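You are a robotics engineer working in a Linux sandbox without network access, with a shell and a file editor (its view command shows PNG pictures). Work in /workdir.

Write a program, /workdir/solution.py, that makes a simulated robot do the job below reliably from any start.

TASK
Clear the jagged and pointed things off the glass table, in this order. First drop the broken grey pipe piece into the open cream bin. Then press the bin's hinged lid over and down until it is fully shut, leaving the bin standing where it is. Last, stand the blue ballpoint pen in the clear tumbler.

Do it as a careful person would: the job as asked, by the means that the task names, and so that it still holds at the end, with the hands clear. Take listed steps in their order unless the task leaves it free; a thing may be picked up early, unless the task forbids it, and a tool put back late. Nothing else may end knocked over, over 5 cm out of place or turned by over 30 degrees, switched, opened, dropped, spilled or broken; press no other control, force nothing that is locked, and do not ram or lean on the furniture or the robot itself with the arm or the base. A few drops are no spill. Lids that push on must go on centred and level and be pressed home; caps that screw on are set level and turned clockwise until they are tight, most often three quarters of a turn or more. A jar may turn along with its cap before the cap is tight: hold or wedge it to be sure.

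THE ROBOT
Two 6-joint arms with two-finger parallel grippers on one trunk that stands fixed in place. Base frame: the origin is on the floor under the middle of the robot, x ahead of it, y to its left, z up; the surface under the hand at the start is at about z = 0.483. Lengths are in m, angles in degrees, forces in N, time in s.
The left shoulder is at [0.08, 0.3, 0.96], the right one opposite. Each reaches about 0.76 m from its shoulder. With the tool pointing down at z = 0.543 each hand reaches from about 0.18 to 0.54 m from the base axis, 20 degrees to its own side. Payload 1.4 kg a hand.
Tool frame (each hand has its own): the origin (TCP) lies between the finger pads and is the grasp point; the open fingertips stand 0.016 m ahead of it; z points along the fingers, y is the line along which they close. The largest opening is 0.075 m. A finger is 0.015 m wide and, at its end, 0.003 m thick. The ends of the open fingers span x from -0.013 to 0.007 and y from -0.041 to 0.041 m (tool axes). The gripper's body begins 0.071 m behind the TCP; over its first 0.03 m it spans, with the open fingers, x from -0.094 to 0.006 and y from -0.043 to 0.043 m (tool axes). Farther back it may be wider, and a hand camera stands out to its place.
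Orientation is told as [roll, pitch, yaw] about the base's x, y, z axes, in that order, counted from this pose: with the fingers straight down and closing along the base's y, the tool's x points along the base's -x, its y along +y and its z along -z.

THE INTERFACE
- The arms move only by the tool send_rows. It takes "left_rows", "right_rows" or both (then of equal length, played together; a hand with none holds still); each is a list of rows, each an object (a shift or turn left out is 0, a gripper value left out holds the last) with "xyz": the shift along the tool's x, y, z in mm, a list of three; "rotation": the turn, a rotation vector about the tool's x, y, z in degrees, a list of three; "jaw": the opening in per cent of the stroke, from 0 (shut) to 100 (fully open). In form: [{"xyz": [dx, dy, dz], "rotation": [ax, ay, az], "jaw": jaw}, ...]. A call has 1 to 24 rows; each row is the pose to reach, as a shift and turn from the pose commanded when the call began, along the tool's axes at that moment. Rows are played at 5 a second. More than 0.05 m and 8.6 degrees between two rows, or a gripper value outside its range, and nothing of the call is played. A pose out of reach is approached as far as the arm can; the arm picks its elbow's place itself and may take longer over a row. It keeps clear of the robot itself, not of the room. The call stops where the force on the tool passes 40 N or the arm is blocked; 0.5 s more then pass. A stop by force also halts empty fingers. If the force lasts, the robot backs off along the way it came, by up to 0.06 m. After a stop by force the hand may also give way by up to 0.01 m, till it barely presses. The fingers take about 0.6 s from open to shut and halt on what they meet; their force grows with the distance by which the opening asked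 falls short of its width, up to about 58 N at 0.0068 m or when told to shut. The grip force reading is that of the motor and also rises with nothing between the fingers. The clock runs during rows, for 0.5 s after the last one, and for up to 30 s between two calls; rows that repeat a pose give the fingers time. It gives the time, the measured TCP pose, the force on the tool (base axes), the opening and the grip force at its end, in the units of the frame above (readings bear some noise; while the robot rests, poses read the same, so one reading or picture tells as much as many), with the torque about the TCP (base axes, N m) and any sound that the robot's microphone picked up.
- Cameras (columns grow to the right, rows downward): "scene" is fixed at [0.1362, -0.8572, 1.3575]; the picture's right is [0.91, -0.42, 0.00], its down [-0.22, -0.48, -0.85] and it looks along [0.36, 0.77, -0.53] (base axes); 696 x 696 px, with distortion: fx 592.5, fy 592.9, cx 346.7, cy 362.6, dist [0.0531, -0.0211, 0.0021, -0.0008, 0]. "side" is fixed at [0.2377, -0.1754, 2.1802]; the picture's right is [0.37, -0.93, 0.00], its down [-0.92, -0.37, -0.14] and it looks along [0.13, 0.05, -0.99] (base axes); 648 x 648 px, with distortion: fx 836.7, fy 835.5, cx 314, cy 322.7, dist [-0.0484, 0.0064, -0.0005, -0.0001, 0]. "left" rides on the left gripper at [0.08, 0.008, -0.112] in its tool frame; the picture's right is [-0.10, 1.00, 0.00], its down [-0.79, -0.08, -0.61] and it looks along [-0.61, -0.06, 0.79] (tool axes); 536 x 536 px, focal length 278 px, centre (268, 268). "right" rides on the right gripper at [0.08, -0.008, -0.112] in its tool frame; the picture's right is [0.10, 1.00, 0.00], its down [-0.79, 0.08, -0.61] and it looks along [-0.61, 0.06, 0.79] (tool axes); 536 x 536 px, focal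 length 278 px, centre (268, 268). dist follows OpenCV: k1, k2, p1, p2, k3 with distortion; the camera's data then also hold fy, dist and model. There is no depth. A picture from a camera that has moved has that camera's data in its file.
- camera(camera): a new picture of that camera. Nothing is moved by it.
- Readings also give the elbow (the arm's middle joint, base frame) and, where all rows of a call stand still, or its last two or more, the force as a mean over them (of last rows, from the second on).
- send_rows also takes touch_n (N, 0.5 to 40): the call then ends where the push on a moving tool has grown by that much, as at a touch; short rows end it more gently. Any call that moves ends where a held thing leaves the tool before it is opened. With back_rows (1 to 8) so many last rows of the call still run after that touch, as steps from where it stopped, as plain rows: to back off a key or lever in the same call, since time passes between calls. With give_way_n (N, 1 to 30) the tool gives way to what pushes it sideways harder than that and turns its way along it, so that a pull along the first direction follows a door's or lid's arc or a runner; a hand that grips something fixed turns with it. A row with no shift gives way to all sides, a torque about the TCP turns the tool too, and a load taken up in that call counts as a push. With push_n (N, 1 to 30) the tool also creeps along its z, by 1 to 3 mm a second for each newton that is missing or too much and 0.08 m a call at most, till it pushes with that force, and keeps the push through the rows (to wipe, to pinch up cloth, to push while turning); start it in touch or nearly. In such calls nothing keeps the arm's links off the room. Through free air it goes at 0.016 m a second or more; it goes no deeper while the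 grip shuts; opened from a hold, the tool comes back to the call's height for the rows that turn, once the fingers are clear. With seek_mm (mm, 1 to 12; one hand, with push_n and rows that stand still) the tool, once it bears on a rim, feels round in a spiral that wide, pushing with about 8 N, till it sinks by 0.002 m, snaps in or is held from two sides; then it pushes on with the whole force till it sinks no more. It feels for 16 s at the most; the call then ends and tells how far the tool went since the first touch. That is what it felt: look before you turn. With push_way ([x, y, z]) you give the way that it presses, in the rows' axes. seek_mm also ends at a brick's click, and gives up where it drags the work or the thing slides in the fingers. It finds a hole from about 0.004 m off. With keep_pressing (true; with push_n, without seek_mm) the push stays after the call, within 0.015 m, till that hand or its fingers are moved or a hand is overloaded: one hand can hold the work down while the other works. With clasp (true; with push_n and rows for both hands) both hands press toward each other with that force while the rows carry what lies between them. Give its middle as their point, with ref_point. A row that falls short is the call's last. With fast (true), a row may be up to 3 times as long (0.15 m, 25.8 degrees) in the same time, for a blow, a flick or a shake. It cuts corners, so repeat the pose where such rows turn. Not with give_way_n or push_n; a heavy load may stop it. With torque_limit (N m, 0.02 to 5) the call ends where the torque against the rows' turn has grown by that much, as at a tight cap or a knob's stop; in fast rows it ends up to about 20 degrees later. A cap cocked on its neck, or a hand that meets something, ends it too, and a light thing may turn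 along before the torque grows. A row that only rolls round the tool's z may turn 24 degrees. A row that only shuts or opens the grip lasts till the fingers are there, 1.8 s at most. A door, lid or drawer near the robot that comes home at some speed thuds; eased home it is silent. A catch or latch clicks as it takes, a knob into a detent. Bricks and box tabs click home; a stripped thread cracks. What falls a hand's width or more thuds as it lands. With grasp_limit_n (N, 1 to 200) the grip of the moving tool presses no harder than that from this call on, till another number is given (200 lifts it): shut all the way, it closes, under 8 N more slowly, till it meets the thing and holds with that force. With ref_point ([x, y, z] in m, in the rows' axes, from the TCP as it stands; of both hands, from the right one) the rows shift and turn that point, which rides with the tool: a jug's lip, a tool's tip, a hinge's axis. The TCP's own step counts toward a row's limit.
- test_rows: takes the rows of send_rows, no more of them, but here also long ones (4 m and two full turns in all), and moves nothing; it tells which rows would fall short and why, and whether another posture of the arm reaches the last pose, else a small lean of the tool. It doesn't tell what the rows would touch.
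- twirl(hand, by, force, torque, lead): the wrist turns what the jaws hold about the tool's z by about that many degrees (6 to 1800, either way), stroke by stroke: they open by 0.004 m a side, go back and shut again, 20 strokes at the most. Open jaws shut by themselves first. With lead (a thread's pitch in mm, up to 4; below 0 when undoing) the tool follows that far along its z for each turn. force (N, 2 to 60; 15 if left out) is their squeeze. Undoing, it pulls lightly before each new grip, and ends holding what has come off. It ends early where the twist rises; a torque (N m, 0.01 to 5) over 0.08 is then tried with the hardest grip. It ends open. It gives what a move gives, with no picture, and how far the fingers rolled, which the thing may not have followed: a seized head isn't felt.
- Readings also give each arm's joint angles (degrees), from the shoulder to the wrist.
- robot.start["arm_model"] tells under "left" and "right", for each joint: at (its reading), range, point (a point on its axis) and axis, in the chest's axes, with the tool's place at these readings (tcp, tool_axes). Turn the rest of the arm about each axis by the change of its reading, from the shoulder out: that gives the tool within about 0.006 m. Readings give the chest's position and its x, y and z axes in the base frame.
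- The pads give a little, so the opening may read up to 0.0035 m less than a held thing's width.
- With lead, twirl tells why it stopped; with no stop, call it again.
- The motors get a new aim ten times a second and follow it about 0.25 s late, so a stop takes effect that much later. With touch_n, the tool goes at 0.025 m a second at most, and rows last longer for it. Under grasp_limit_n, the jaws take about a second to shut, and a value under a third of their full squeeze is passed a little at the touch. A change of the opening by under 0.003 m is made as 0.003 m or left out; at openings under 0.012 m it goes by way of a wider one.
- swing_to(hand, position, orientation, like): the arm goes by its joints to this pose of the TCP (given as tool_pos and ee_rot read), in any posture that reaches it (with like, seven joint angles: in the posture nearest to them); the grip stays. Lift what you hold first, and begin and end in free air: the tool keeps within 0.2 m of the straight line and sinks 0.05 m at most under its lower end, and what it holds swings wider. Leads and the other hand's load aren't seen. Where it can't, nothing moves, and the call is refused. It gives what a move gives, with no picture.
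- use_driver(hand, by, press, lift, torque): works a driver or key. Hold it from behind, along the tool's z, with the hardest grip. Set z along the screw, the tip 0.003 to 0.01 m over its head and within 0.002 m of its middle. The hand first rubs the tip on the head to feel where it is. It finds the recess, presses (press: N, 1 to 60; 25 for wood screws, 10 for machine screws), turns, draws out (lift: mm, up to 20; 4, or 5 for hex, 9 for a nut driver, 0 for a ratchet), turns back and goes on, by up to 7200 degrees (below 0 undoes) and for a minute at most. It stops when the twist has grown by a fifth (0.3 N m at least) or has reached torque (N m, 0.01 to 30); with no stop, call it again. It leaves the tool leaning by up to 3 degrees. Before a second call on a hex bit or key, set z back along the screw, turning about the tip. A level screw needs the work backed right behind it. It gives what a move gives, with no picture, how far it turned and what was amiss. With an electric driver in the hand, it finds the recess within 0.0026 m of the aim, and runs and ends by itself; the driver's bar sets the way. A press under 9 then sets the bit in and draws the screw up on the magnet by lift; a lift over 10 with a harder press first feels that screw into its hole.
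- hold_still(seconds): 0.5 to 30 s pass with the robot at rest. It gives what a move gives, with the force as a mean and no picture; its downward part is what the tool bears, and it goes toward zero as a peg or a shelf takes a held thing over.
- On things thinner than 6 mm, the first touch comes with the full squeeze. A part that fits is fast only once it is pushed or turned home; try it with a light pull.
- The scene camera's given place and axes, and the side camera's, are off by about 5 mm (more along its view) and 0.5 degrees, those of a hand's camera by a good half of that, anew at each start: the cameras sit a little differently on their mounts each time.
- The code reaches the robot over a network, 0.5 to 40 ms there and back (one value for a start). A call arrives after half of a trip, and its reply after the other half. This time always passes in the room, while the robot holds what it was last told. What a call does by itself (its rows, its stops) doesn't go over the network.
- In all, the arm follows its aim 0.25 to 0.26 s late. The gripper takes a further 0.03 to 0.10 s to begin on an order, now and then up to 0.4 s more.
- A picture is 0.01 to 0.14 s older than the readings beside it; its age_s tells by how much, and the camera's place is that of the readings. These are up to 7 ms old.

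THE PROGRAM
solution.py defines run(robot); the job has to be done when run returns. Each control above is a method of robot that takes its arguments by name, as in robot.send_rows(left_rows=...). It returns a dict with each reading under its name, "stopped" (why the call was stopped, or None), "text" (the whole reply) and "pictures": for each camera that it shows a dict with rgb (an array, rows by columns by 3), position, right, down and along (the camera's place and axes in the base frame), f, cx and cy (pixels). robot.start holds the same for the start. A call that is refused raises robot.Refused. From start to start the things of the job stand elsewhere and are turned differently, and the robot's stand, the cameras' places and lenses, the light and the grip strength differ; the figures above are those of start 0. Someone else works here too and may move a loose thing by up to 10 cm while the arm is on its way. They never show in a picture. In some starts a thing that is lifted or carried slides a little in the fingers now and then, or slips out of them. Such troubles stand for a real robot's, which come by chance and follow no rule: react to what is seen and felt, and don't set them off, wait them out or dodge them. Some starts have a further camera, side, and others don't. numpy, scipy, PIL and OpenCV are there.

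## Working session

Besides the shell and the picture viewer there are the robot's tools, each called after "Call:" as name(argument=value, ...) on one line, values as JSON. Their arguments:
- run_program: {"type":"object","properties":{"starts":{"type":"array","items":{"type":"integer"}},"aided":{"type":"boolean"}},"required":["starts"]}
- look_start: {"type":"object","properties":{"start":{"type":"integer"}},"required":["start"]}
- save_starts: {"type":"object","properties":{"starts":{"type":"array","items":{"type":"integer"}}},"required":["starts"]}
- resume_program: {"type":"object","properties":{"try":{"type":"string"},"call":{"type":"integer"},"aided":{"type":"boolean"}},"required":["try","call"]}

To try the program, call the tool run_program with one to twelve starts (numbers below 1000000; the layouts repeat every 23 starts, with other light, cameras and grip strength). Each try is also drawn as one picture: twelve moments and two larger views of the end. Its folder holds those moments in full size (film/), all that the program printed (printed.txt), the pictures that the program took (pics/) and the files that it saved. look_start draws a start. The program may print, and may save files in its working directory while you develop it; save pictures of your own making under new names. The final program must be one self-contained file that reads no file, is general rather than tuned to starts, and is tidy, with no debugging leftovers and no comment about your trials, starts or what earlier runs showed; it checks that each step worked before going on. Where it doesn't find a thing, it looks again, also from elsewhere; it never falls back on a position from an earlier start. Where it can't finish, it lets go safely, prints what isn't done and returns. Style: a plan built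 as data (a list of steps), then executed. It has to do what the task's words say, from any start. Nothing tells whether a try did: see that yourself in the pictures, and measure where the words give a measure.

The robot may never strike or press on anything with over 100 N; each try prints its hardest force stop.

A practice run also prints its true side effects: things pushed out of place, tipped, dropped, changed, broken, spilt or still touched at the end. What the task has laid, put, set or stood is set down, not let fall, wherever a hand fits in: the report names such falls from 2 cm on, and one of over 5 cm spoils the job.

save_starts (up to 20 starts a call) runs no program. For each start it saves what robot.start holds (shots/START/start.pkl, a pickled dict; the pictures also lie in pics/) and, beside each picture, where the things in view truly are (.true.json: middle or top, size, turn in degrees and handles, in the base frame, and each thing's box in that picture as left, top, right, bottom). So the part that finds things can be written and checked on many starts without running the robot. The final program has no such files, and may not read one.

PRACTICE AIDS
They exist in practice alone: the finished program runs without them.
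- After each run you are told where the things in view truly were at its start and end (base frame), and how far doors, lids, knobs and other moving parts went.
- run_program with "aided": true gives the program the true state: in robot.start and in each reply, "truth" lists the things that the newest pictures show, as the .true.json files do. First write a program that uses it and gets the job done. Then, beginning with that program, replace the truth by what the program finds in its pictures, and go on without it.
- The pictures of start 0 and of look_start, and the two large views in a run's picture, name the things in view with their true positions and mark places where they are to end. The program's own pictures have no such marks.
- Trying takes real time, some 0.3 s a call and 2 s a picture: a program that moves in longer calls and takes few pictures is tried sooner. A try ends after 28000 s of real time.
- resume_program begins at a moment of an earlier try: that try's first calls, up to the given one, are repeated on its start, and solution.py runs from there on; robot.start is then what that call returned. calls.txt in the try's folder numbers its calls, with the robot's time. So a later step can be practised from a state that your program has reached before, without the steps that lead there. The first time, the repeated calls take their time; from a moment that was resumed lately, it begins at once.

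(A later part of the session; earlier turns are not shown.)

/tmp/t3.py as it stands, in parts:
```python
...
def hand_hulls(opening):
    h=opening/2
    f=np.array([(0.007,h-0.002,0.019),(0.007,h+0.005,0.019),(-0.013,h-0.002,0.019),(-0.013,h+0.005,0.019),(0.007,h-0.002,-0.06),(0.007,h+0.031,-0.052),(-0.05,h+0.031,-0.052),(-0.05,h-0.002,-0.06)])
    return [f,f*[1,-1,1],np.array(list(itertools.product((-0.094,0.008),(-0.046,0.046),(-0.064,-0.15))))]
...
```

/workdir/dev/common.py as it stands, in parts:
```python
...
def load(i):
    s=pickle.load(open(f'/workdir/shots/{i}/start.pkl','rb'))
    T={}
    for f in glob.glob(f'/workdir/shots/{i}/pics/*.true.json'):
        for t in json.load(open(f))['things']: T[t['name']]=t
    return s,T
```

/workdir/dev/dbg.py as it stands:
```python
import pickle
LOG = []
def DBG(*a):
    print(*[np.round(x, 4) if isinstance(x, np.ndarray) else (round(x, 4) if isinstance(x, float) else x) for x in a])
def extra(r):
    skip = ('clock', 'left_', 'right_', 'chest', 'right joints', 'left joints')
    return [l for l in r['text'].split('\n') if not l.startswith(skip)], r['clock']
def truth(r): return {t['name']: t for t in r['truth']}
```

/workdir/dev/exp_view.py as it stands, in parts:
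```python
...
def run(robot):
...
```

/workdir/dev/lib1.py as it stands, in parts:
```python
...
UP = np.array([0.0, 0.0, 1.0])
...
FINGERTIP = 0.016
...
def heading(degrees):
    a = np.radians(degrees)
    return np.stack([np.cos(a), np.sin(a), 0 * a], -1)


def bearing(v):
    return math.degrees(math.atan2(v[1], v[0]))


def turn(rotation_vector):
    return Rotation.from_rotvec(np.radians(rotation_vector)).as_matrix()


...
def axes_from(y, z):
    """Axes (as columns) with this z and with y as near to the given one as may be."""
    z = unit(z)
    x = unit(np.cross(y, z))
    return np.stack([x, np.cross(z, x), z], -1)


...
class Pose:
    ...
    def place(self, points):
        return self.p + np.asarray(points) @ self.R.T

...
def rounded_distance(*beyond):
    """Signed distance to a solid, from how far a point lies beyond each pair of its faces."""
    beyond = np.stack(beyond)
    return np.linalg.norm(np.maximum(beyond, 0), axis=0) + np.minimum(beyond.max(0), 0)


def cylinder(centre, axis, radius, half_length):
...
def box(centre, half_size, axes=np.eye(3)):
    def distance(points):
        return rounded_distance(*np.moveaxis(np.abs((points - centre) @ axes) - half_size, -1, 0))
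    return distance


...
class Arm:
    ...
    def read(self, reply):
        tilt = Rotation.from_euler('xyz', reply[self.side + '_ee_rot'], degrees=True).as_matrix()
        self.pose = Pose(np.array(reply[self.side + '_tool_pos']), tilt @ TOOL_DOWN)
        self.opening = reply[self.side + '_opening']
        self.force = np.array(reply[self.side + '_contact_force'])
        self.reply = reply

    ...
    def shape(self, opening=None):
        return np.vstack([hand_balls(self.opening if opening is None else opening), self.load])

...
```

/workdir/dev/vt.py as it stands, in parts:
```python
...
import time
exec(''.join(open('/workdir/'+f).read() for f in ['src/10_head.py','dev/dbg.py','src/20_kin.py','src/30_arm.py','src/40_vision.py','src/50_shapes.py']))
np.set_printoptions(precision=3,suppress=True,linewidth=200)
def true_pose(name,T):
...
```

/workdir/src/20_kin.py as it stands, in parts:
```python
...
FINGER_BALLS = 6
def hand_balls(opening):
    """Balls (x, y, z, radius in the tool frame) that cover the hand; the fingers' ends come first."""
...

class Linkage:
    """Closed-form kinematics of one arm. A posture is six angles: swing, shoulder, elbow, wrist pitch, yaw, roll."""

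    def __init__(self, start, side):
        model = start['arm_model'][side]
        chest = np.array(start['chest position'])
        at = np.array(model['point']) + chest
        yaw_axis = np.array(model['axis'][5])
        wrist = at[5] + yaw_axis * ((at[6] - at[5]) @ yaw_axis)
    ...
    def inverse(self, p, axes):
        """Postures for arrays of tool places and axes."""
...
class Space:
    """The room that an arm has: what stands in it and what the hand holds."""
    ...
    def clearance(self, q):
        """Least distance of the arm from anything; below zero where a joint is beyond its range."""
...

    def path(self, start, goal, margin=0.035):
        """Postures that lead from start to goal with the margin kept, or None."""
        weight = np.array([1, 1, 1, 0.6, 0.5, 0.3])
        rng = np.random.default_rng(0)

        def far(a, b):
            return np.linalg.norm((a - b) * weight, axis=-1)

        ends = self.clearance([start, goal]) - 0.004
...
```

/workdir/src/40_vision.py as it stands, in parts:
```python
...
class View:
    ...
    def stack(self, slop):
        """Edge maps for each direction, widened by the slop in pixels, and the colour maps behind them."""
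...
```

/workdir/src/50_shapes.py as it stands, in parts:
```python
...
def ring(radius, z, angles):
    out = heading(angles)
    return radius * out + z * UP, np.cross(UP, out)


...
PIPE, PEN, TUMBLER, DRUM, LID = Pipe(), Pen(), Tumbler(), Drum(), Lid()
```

View /workdir/dev/m1.jpg

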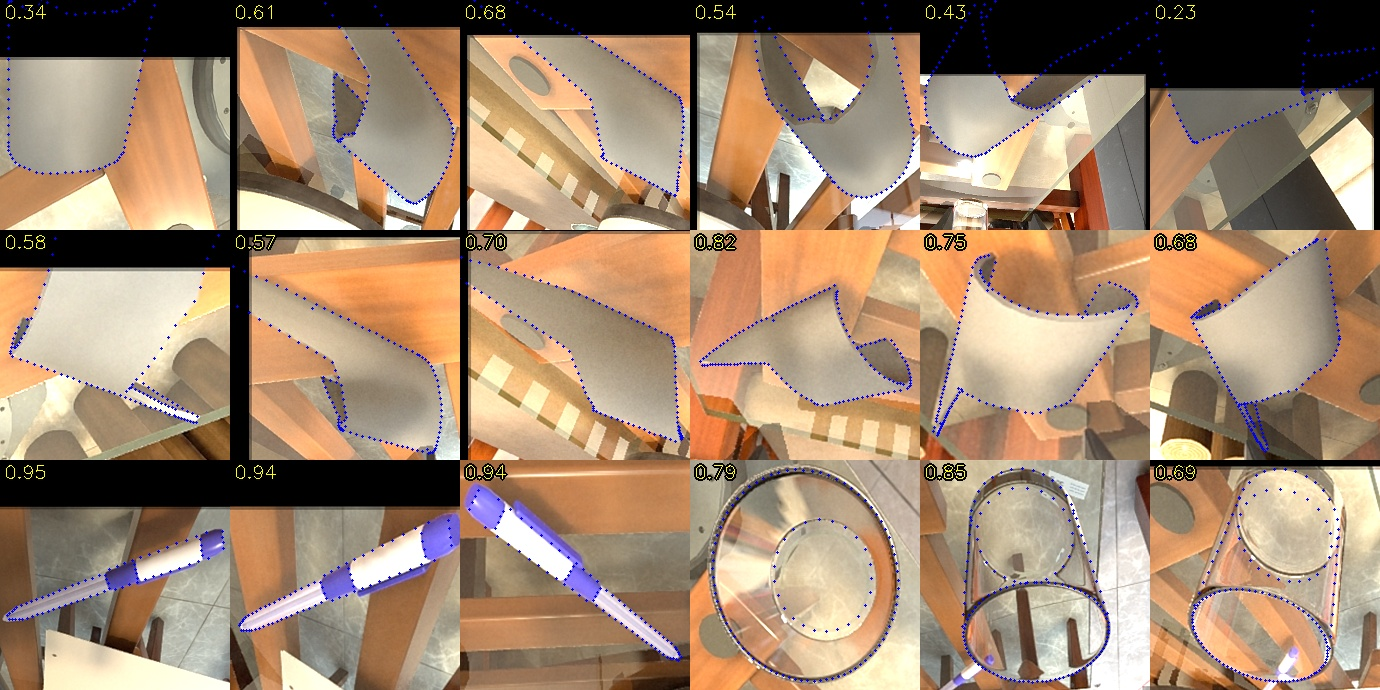

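```bash
cd /workdir; python - <<'EOF'
import re
p='src/20_kin.py'; s=open(p).read()
s=s.replace('''class Linkage:''','''def hand_hulls(opening):
    """Corners of the two fingers and of the gripper's body, in the tool frame."""
    finger = np.array([(0.007, -0.002, 0.019), (0.007, 0.005, 0.019), (-0.013, -0.002, 0.019), (-0.013, 0.005, 0.019),
                       (0.007, -0.002, -0.06), (0.007, 0.031, -0.052), (-0.05, 0.031, -0.052), (-0.05, -0.002, -0.06)])
    finger[:, 1] += opening / 2
    return [finger, finger * [1, -1, 1], np.array(list(itertools.product((-0.094, 0.008), (-0.046, 0.046), (-0.064, -0.15))))]


def finger_distance(points, opening):
    """Distance of points in the tool frame from the nearer finger."""
    x, y, z = np.moveaxis(points, -1, 0)
    back, out = FINGERTIP - z, np.abs(y) - opening / 2
    return rounded_distance(np.maximum(x - 0.007, -0.013 - 0.3 * back - x), np.maximum(-out, out - 0.003 - 0.35 * back), -back)


class Linkage:''')
s=s.replace('''    def path(self, start, goal, margin=0.035):''','''    def ease(self, p, axes):
        """For tracks of tool poses: how roomy each is at its tightest, joints included. Below zero it can't be run."""
        q = self.linkage.inverse(p.reshape(-1, 3), axes).reshape(len(p), -1, 6)
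        slack = self.linkage.slack(q).min(1)
        ease = np.where(np.abs(np.diff(q, axis=1)).max((1, 2), initial=0) < 60, 0.002 * np.minimum(slack, 0), -1.0)
        able = np.flatnonzero(ease == 0)
        for part in np.array_split(able, len(able) * q.shape[1] // 2000 + 1):
            room = self.clearance(q[part].reshape(-1, 6)).reshape(len(part), q.shape[1]).min(1)
            ease[part] = np.minimum(room, 0.03) * (0.5 + np.minimum(slack[part], 20) / 40)
        return ease

    def path(self, start, goal, margin=0.035):''')
open(p,'w').write(s)
EOF
cat > src/60_bin.py <<'EOF'
# ---------------------------------------------------------------- the bin

LID_OPEN = 94.0


@dataclass
class Bin:
    """The bin's foot, the bearing of its pedal side and the angle of its lid."""
    foot: np.ndarray
    front: float
    lid: float = LID_OPEN

    @property
    def rim(self):
        return self.foot + DRUM.height * UP

    def lid_pose(self, angle):
        ahead = heading(self.front)
        hinge = np.cross(UP, ahead)
        return Pose(self.rim - DRUM.radius * ahead + 0.004 * UP, turn(-angle * hinge) @ axes_from(hinge, UP))

    def body(self):
        ahead = heading(self.front)
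        return [cylinder((self.foot + self.rim) / 2, UP, DRUM.radius + 0.002, DRUM.height / 2 + 0.003),
                box(self.foot + 0.15 * ahead + 0.025 * UP, [0.032, 0.045, 0.025], axes_from(np.cross(UP, ahead), UP))]

    def cover(self, angle):
        lid = self.lid_pose(angle)
        return [cylinder(lid.place(LID.middle + 0.014 * UP), lid.R[:, 2], LID.radius + 0.003, 0.016),
                box(lid.place([0.26, 0, 0.003]), [0.018, 0.045, 0.008], lid.R)]

    def hulls(self):
        around = np.arange(0, 360, 15.0)
        return [self.foot + np.vstack([ring(DRUM.radius, z, around)[0] for z in np.linspace(0, DRUM.height, 8)]),
                self.lid_pose(self.lid).place(LID.middle + ring(LID.radius, 0.01, around)[0])]


EOF
cat > /tmp/t4.py <<'EOF'
exec(open('/workdir/dev/vt.py').read()); exec(open('/workdir/src/60_bin.py').read())
class Fake:
    def __init__(s,st): s.start=st
ROOM=[box([-0.05,-0.8,0.3],[0.25,0.45,0.35]),box([0.5,0.77,0.3],[0.6,0.5,0.32]),box([1.18,0,0.3],[0.5,0.8,0.45]),box([0.6,-1.0,0.3],[0.6,0.5,0.3])]
def lid_tracks(b,L,angles):
    u,v,dip,skew,share,roll=(g.ravel() for g in np.meshgrid([0.17,0.21],[-0.04,0,0.04],[30,45,60],np.arange(-150,181,30),[0,0.4,0.8],np.arange(-90,91,45)))
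    mid=b.lid_pose(50)
    z0=(heading(skew)*np.cos(np.radians(dip))[:,None]-np.sin(np.radians(dip))[:,None]*UP)@mid.R.T
    P=[];A=[]
    for th in angles:
        tip=b.lid_pose(th).place(np.c_[u,v,np.full(len(u),0.03)])
        z=(turn(-np.outer(share*(th-50),mid.R[:,1]))@z0[...,None])[...,0]
        A.append(axes_from(np.cross(UP,tip-L.foot),z)@turn(np.outer(roll,UP))); P.append(tip-FINGERTIP*z)
    return np.stack(P,1),np.stack(A,1),np.c_[u,v,dip,skew,share,roll]
for i in range(23):
    s,T=load(i); tp=true_pose('bin',T); b=Bin(tp.p,bearing(tp.R[:,0]))
    line=f'{i} {b.foot[:2]} {b.front:.0f}'
    t=time.time()
    for side in ('left','right'):
        L=Linkage(s,side); angles=[108,90,70,50,30,15,0]
        P,A,par=lid_tracks(b,L,angles)
        e=np.min([Space(L,b.body()+b.cover(min(th,94))+ROOM,hand_balls(0)[FINGER_BALLS:]).ease(P[:,k:k+1],A[:,k:k+1]) for k,th in enumerate(angles)],0)
        k=np.argmax(e); line+=f' | {side} {e[k]:.4f} n{(e>0.008).sum()} {par[k]}'
    print(line,'%.1f'%(time.time()-t))
EOF
python /tmp/t4.py
```

```text
0 [ 0.541 -0.263] -104 | left 0.0061 n0 [ 0.17 -0.04 45.   60.    0.4   0.  ] | right -0.0032 n0 [  0.21  -0.04  30.   120.     0.    90.  ] 0.2
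1 [ 0.55 -0.23] 90 | left -0.0280 n0 [   0.17   -0.04   30.   -150.      0.    -90.  ] | right 0.0127 n12 [   0.17   -0.04   45.   -120.      0.8    90.  ] 0.1
2 [ 0.542 -0.241] 86 | left -0.0280 n0 [   0.17   -0.04   30.   -150.      0.    -90.  ] | right 0.0131 n17 [   0.21   -0.04   45.   -120.      0.8    90.  ] 0.1
3 [ 0.55 -0.23] 90 | left -0.0280 n0 [   0.17   -0.04   30.   -150.      0.    -90.  ] | right 0.0127 n12 [   0.17   -0.04   45.   -120.      0.8    90.  ] 0.1
4 [ 0.572 -0.251] 92 | left -0.0280 n0 [   0.17   -0.04   30.   -150.      0.    -90.  ] | right 0.0108 n4 [   0.21    0.04   45.   -120.      0.4    90.  ] 0.1
5 [ 0.55 -0.28] 90 | left -0.0280 n0 [   0.17   -0.04   30.   -150.      0.    -90.  ] | right 0.0099 n4 [   0.17    0.     45.   -120.      0.4    90.  ] 0.1
6 [ 0.55 -0.28] 90 | left -0.0280 n0 [   0.17   -0.04   30.   -150.      0.    -90.  ] | right 0.0099 n3 [   0.17    0.     45.   -120.      0.4    90.  ] 0.1
7 [ 0.559 -0.255] -94 | left -0.0024 n0 [ 0.17 -0.04 45.   60.    0.    0.  ] | right 0.0046 n0 [  0.21  -0.04  30.   120.     0.   -45.  ] 0.1
8 [ 0.55 -0.28] 90 | left -0.0280 n0 [   0.17   -0.04   30.   -150.      0.    -90.  ] | right 0.0099 n3 [   0.17    0.     45.   -120.      0.4    90.  ] 0.1
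9 [ 0.55 -0.23] 90 | left -0.0280 n0 [   0.17   -0.04   30.   -150.      0.    -90.  ] | right 0.0127 n12 [   0.17   -0.04   45.   -120.      0.8    90.  ] 0.1
10 [ 0.55 -0.23] 90 | left -0.0280 n0 [   0.17   -0.04   30.   -150.      0.    -90.  ] | right 0.0127 n12 [   0.17   -0.04   45.   -120.      0.8    90.  ] 0.1
11 [ 0.55 -0.23] 90 | left -0.0280 n0 [   0.17   -0.04   30.   -150.      0.    -90.  ] | right 0.0127 n12 [   0.17   -0.04   45.   -120.      0.8    90.  ] 0.1
12 [ 0.546 -0.313] -85 | left -0.0280 n0 [  0.17  -0.04  30.   -30.     0.   -45.  ] | right 0.0125 n10 [  0.17  -0.04  45.   120.     0.8  -90.  ] 0.2
13 [ 0.557 -0.233] 79 | left -0.0280 n0 [   0.17   -0.04   30.   -150.      0.    -90.  ] | right 0.0195 n45 [   0.17    0.04   60.   -120.      0.4    90.  ] 0.1
14 [ 0.55 -0.23] 90 | left -0.0280 n0 [   0.17   -0.04   30.   -150.      0.    -90.  ] | right 0.0127 n12 [   0.17   -0.04   45.   -120.      0.8    90.  ] 0.1
15 [ 0.55 -0.23] 90 | left -0.0280 n0 [   0.17   -0.04   30.   -150.      0.    -90.  ] | right 0.0127 n12 [   0.17   -0.04   45.   -120.      0.8    90.  ] 0.1
16 [ 0.55 -0.23] 90 | left -0.0280 n0 [   0.17   -0.04   30.   -150.      0.    -90.  ] | right 0.0127 n12 [   0.17   -0.04   45.   -120.      0.8    90.  ] 0.1
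17 [ 0.55 -0.23] 90 | left -0.0280 n0 [   0.17   -0.04   30.   -150.      0.    -90.  ] | right 0.0127 n12 [   0.17   -0.04   45.   -120.      0.8    90.  ] 0.1
18 [ 0.55 -0.28] 90 | left -0.0280 n0 [   0.17   -0.04   30.   -150.      0.    -90.  ] | right 0.0099 n3 [   0.17    0.     45.   -120.      0.4    90.  ] 0.1
19 [ 0.567 -0.285] -93 | left -0.0073 n0 [ 0.17 -0.04 30.   60.    0.    0.  ] | right 0.0064 n0 [  0.21  -0.04  30.   120.     0.4  -45.  ] 0.1
20 [ 0.571 -0.185] 89 | left -0.0280 n0 [   0.17   -0.04   30.   -150.      0.    -90.  ] | right 0.0184 n24 [   0.17    0.04   60.   -120.      0.4    90.  ] 0.1
21 [ 0.55 -0.23] 90 | left -0.0280 n0 [   0.17   -0.04   30.   -150.      0.    -90.  ] | right 0.0127 n12 [   0.17   -0.04   45.   -120.      0.8    90.  ] 0.1
22 [ 0.55 -0.23] 90 | left -0.0280 n0 [   0.17   -0.04   30.   -150.      0.    -90.  ] | right 0.0127 n12 [   0.17   -0.04   45.   -120.      0.8    90.  ] 0.1
```

```bash
cd /workdir; cat > /tmp/t5.py <<'EOF'
exec(open('/workdir/dev/vt.py').read()); exec(open('/workdir/src/60_bin.py').read())
ROOM=[box([-0.05,-0.8,0.3],[0.25,0.45,0.35]),box([0.5,0.77,0.3],[0.6,0.5,0.32]),box([1.18,0,0.3],[0.5,0.8,0.45]),box([0.6,-1.0,0.3],[0.6,0.5,0.3])]
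for i in (0,7,19,5,4,12):
    s,T=load(i); tp=true_pose('bin',T); b=Bin(tp.p,bearing(tp.R[:,0]))
    print(i,b.foot[:2],b.front)
    for side in ('left','right'):
      L=Linkage(s,side)
      for th in (104,90,70,45,20,0):
        u,v,dip,skew,roll=(g.ravel() for g in np.meshgrid([0.13,0.17,0.21],[-0.06,0,0.06],[10,20,30,40,50,65,80],np.arange(-180,180,15),np.arange(-90,91,30)))
        lp=b.lid_pose(th)
        z=(heading(skew)*np.cos(np.radians(dip))[:,None]-np.sin(np.radians(dip))[:,None]*UP)@lp.R.T
        tip=lp.place(np.c_[u,v,np.full(len(u),0.03)])
        A=axes_from(np.cross(UP,tip-L.foot),z)@turn(np.outer(roll,UP)); P=tip-FINGERTIP*z
        e=Space(L,b.body()+b.cover(th)+ROOM,hand_balls(0)[8:]).ease(P[:,None],A[:,None])
        k=np.argmax(e); 
        if e[k]>0: print('  ',side,th,'%.4f'%e[k],(e>0.015).sum(),np.c_[u,v,dip,skew,roll][k],L.inverse(P[k],A[k])[0].round())
EOF
python /tmp/t5.py
```

```text
0 [ 0.541 -0.263] -104.0
   left 104 0.0300 497 [  0.13  -0.06  30.   105.   -90.  ] [-29.  39.  99. -43. -18. -89.]
   left 90 0.0300 843 [  0.13  -0.06  30.   105.   -90.  ] [-33.  35.  94. -26. -11. -88.]
   left 70 0.0300 779 [  0.13  -0.06  30.    75.   -60.  ] [-39.  43.  92. -47.  -8. -60.]
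   left 45 0.0300 397 [  0.13  -0.06  30.    45.   -30.  ] [-40.  52.  78. -45. -26. -31.]
   left 20 0.0300 118 [ 0.13 -0.06 30.   30.    0.  ] [-43.  56.  58.  -9. -34.   2.]
   left 0 0.0300 31 [ 0.13 -0.06 30.   30.   30.  ] [-49.  63.  39.  21. -21.  32.]
   right 104 0.0251 9 [  0.21  -0.06  10.   120.    30.  ] [ 43.  46.  27.  80. -61.  53.]
   right 90 0.0300 33 [  0.21  -0.06  10.   120.   -60.  ] [ 43.  33.  54.  60. -54. -39.]
   right 70 0.0300 152 [  0.13  -0.06  30.   120.   -60.  ] [ 39.  37.  61.  63. -52. -34.]
   right 45 0.0300 619 [  0.13  -0.06  30.   105.   -30.  ] [ 32.  18.  95.  27. -47. -13.]
   right 20 0.0300 1504 [ 0.13 -0.06 30.   90.    0.  ] [ 24.  11. 114.   4. -42.  11.]
   right 0 0.0300 2361 [ 0.13 -0.06 30.   60.   30.  ] [ 24.  21. 107.  19. -53.  49.]
7 [ 0.559 -0.255] -94.0
   left 104 0.0300 942 [  0.13  -0.06  40.   120.   -90.  ] [-28.  34.  99. -30. -23. -87.]
   left 90 0.0300 1459 [  0.13  -0.06  30.   105.   -90.  ] [-38.  31. 100. -28.   3. -89.]
   left 70 0.0300 1214 [  0.13  -0.06  30.    90.   -90.  ] [-44.  37.  93. -30.  11. -90.]
   left 45 0.0300 426 [  0.13  -0.06  30.    45.   -30.  ] [-43.  50.  81. -46. -13. -30.]
   left 20 0.0300 89 [ 0.13 -0.06 30.   30.    0.  ] [-45.  55.  60. -12. -22.   1.]
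   left 0 0.0300 19 [ 0.13 -0.06 30.   45.    0.  ] [-52.  65.  34.  20.   3.  -0.]
   right 104 0.0295 30 [  0.21  -0.06  10.   120.    30.  ] [ 44.  28.  59.  54. -56.  46.]
   right 90 0.0300 93 [  0.21  -0.06  10.   105.   -30.  ] [ 43.  16.  89.  12. -54. -20.]
   right 70 0.0300 249 [  0.13  -0.06  30.   120.   -60.  ] [ 38.  28.  76.  46. -48. -40.]
   right 45 0.0300 740 [  0.13  -0.06  30.    90.   -30.  ] [ 33.  17. 104.   5. -53. -16.]
   right 20 0.0300 1462 [ 0.13 -0.06 30.   75.    0.  ] [ 25.  15. 114.  -3. -48.  12.]
   right 0 0.0300 2008 [ 0.13 -0.06 30.   60.   30.  ] [ 20.  18. 114.   2. -44.  42.]
19 [ 0.567 -0.285] -93.0
   left 104 0.0300 1065 [  0.13  -0.06  40.   120.   -90.  ] [-32.  37.  94. -28. -18. -88.]
   left 90 0.0300 1453 [  0.13  -0.06  30.   105.   -90.  ] [-41.  35.  93. -25.   7. -90.]
   left 70 0.0300 1033 [  0.13  -0.06  30.    75.   -60.  ] [-46.  45.  87. -45.   9. -60.]
   left 45 0.0300 291 [  0.13  -0.06  30.    30.   -30.  ] [-41.  61.  65. -48. -25. -32.]
   left 20 0.0300 43 [ 0.13 -0.06 30.   30.    0.  ] [-47.  62.  47.  -6. -19.   1.]
   left 0 0.0208 4 [ 0.13 -0.06 20.   45.    0.  ] [-54.  70.  34.   6.   6.  -0.]
   right 104 0.0300 50 [  0.21  -0.06  10.   120.   -30.  ] [ 44.  30.  60.  49. -55. -12.]
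   right 90 0.0300 127 [  0.21  -0.06  10.   105.   -60.  ] [ 40.  14.  95.   5. -51. -51.]
   right 70 0.0300 321 [  0.13  -0.06  30.   120.   -60.  ] [ 34.  24.  82.  39. -45. -42.]
   right 45 0.0300 816 [  0.13  -0.06  30.    90.   -30.  ] [ 28.  14. 109.  -1. -48. -18.]
   right 20 0.0300 1482 [ 0.13 -0.06 30.   75.    0.  ] [ 19.  13. 117.  -8. -42.   9.]
   right 0 0.0300 1892 [ 0.13 -0.06 30.   45.   30.  ] [ 18.  24. 102.  18. -52.  48.]
5 [ 0.55 -0.28] 89.99999999999999
   left 20 0.0300 70 [   0.21    0.06   10.   -165.     30.  ] [-46.  52.  44.  26. -23.  32.]
   left 0 0.0300 287 [   0.21    0.     30.   -150.      0.  ] [-41.  64.  37.  21. -16.   2.]
   right 104 0.0300 81 [   0.21    0.06   10.   -135.     60.  ] [-42.  29.  58.  69.  46.  39.]
   right 90 0.0300 173 [   0.17    0.     30.   -135.     60.  ] [-33.  44.  41.  74.  49.  38.]
   right 70 0.0300 448 [   0.21   -0.06   40.   -120.     90.  ] [-23.  39.  46.  59.  44.  74.]
   right 45 0.0300 1019 [   0.13   -0.06   50.   -135.     90.  ] [-14.  43.  45.  68.  19.  80.]
   right 20 0.0300 1746 [   0.13   -0.06   50.   -150.     90.  ] [  1.  47.  41.  73. -16.  91.]
   right 0 0.0300 1980 [   0.13   -0.06   50.   -135.      0.  ] [ 12.  55.  40.  61. -33.  10.]
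4 [ 0.572 -0.251] 91.99999999999999
   left 20 0.0300 77 [   0.21    0.06   10.   -180.     60.  ] [-40.  56.  36.  39. -40.  66.]
   left 0 0.0300 319 [   0.21    0.     30.   -150.      0.  ] [-38.  62.  41.  19. -17.   2.]
   right 104 0.0300 91 [   0.21    0.06   10.   -135.     60.  ] [-37.  31.  55.  67.  44.  41.]
   right 90 0.0300 180 [   0.17    0.     30.   -135.     90.  ] [-30.  43.  45.  69.  48.  68.]
   right 70 0.0300 440 [   0.21   -0.06   40.   -120.     90.  ] [-19.  44.  38.  60.  43.  76.]
   right 45 0.0300 952 [   0.13   -0.06   50.   -120.     90.  ] [-12.  44.  49.  56.  26.  79.]
   right 20 0.0300 1529 [   0.13   -0.06   50.   -135.     90.  ] [  3.  44.  49.  59. -10.  89.]
   right 0 0.0300 1686 [   0.13   -0.06   50.   -120.     60.  ] [  9.  44.  61.  42. -23.  63.]
12 [ 0.546 -0.313] -85.0
   left 104 0.0300 1606 [  0.13  -0.06  40.   120.   -90.  ] [-42.  33. 101. -31.   0. -89.]
   left 90 0.0300 2246 [  0.13  -0.06  30.   105.   -90.  ] [-52.  34.  93. -23.  25. -91.]
   left 70 0.0300 1535 [  0.13  -0.06  30.    75.   -60.  ] [-55.  47.  84. -44.  27. -60.]
   left 45 0.0300 288 [  0.13  -0.06  30.    30.   -30.  ] [-49.  60.  67. -48. -10. -31.]
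   left 20 0.0300 26 [ 0.13 -0.06 30.   30.    0.  ] [-54.  64.  43.  -4.  -5.   0.]
   left 0 0.0121 0 [ 0.13 -0.06 20.   30.    0.  ] [-56.  78.  17.  15.   1.  -0.]
   right 104 0.0300 101 [  0.21  -0.06  10.   105.   -90.  ] [ 47.  10. 112. -12. -54. -81.]
   right 90 0.0300 223 [  0.13  -0.06  30.   135.   -90.  ] [ 40.  24.  84.  53. -50. -63.]
   right 70 0.0300 552 [  0.13  -0.06  30.   105.   -60.  ] [ 34.   9. 113.   3. -48. -46.]
   right 45 0.0300 1193 [  0.13  -0.06  30.    75.   -30.  ] [ 26.  10. 126. -28. -51. -23.]
   right 20 0.0300 1855 [ 0.13 -0.06 30.   60.    0.  ] [ 16.  10. 126. -19. -46.   9.]
   right 0 0.0300 1977 [ 0.13 -0.06 30.   30.   30.  ] [ 14.  22. 104.  22. -54.  50.]
```

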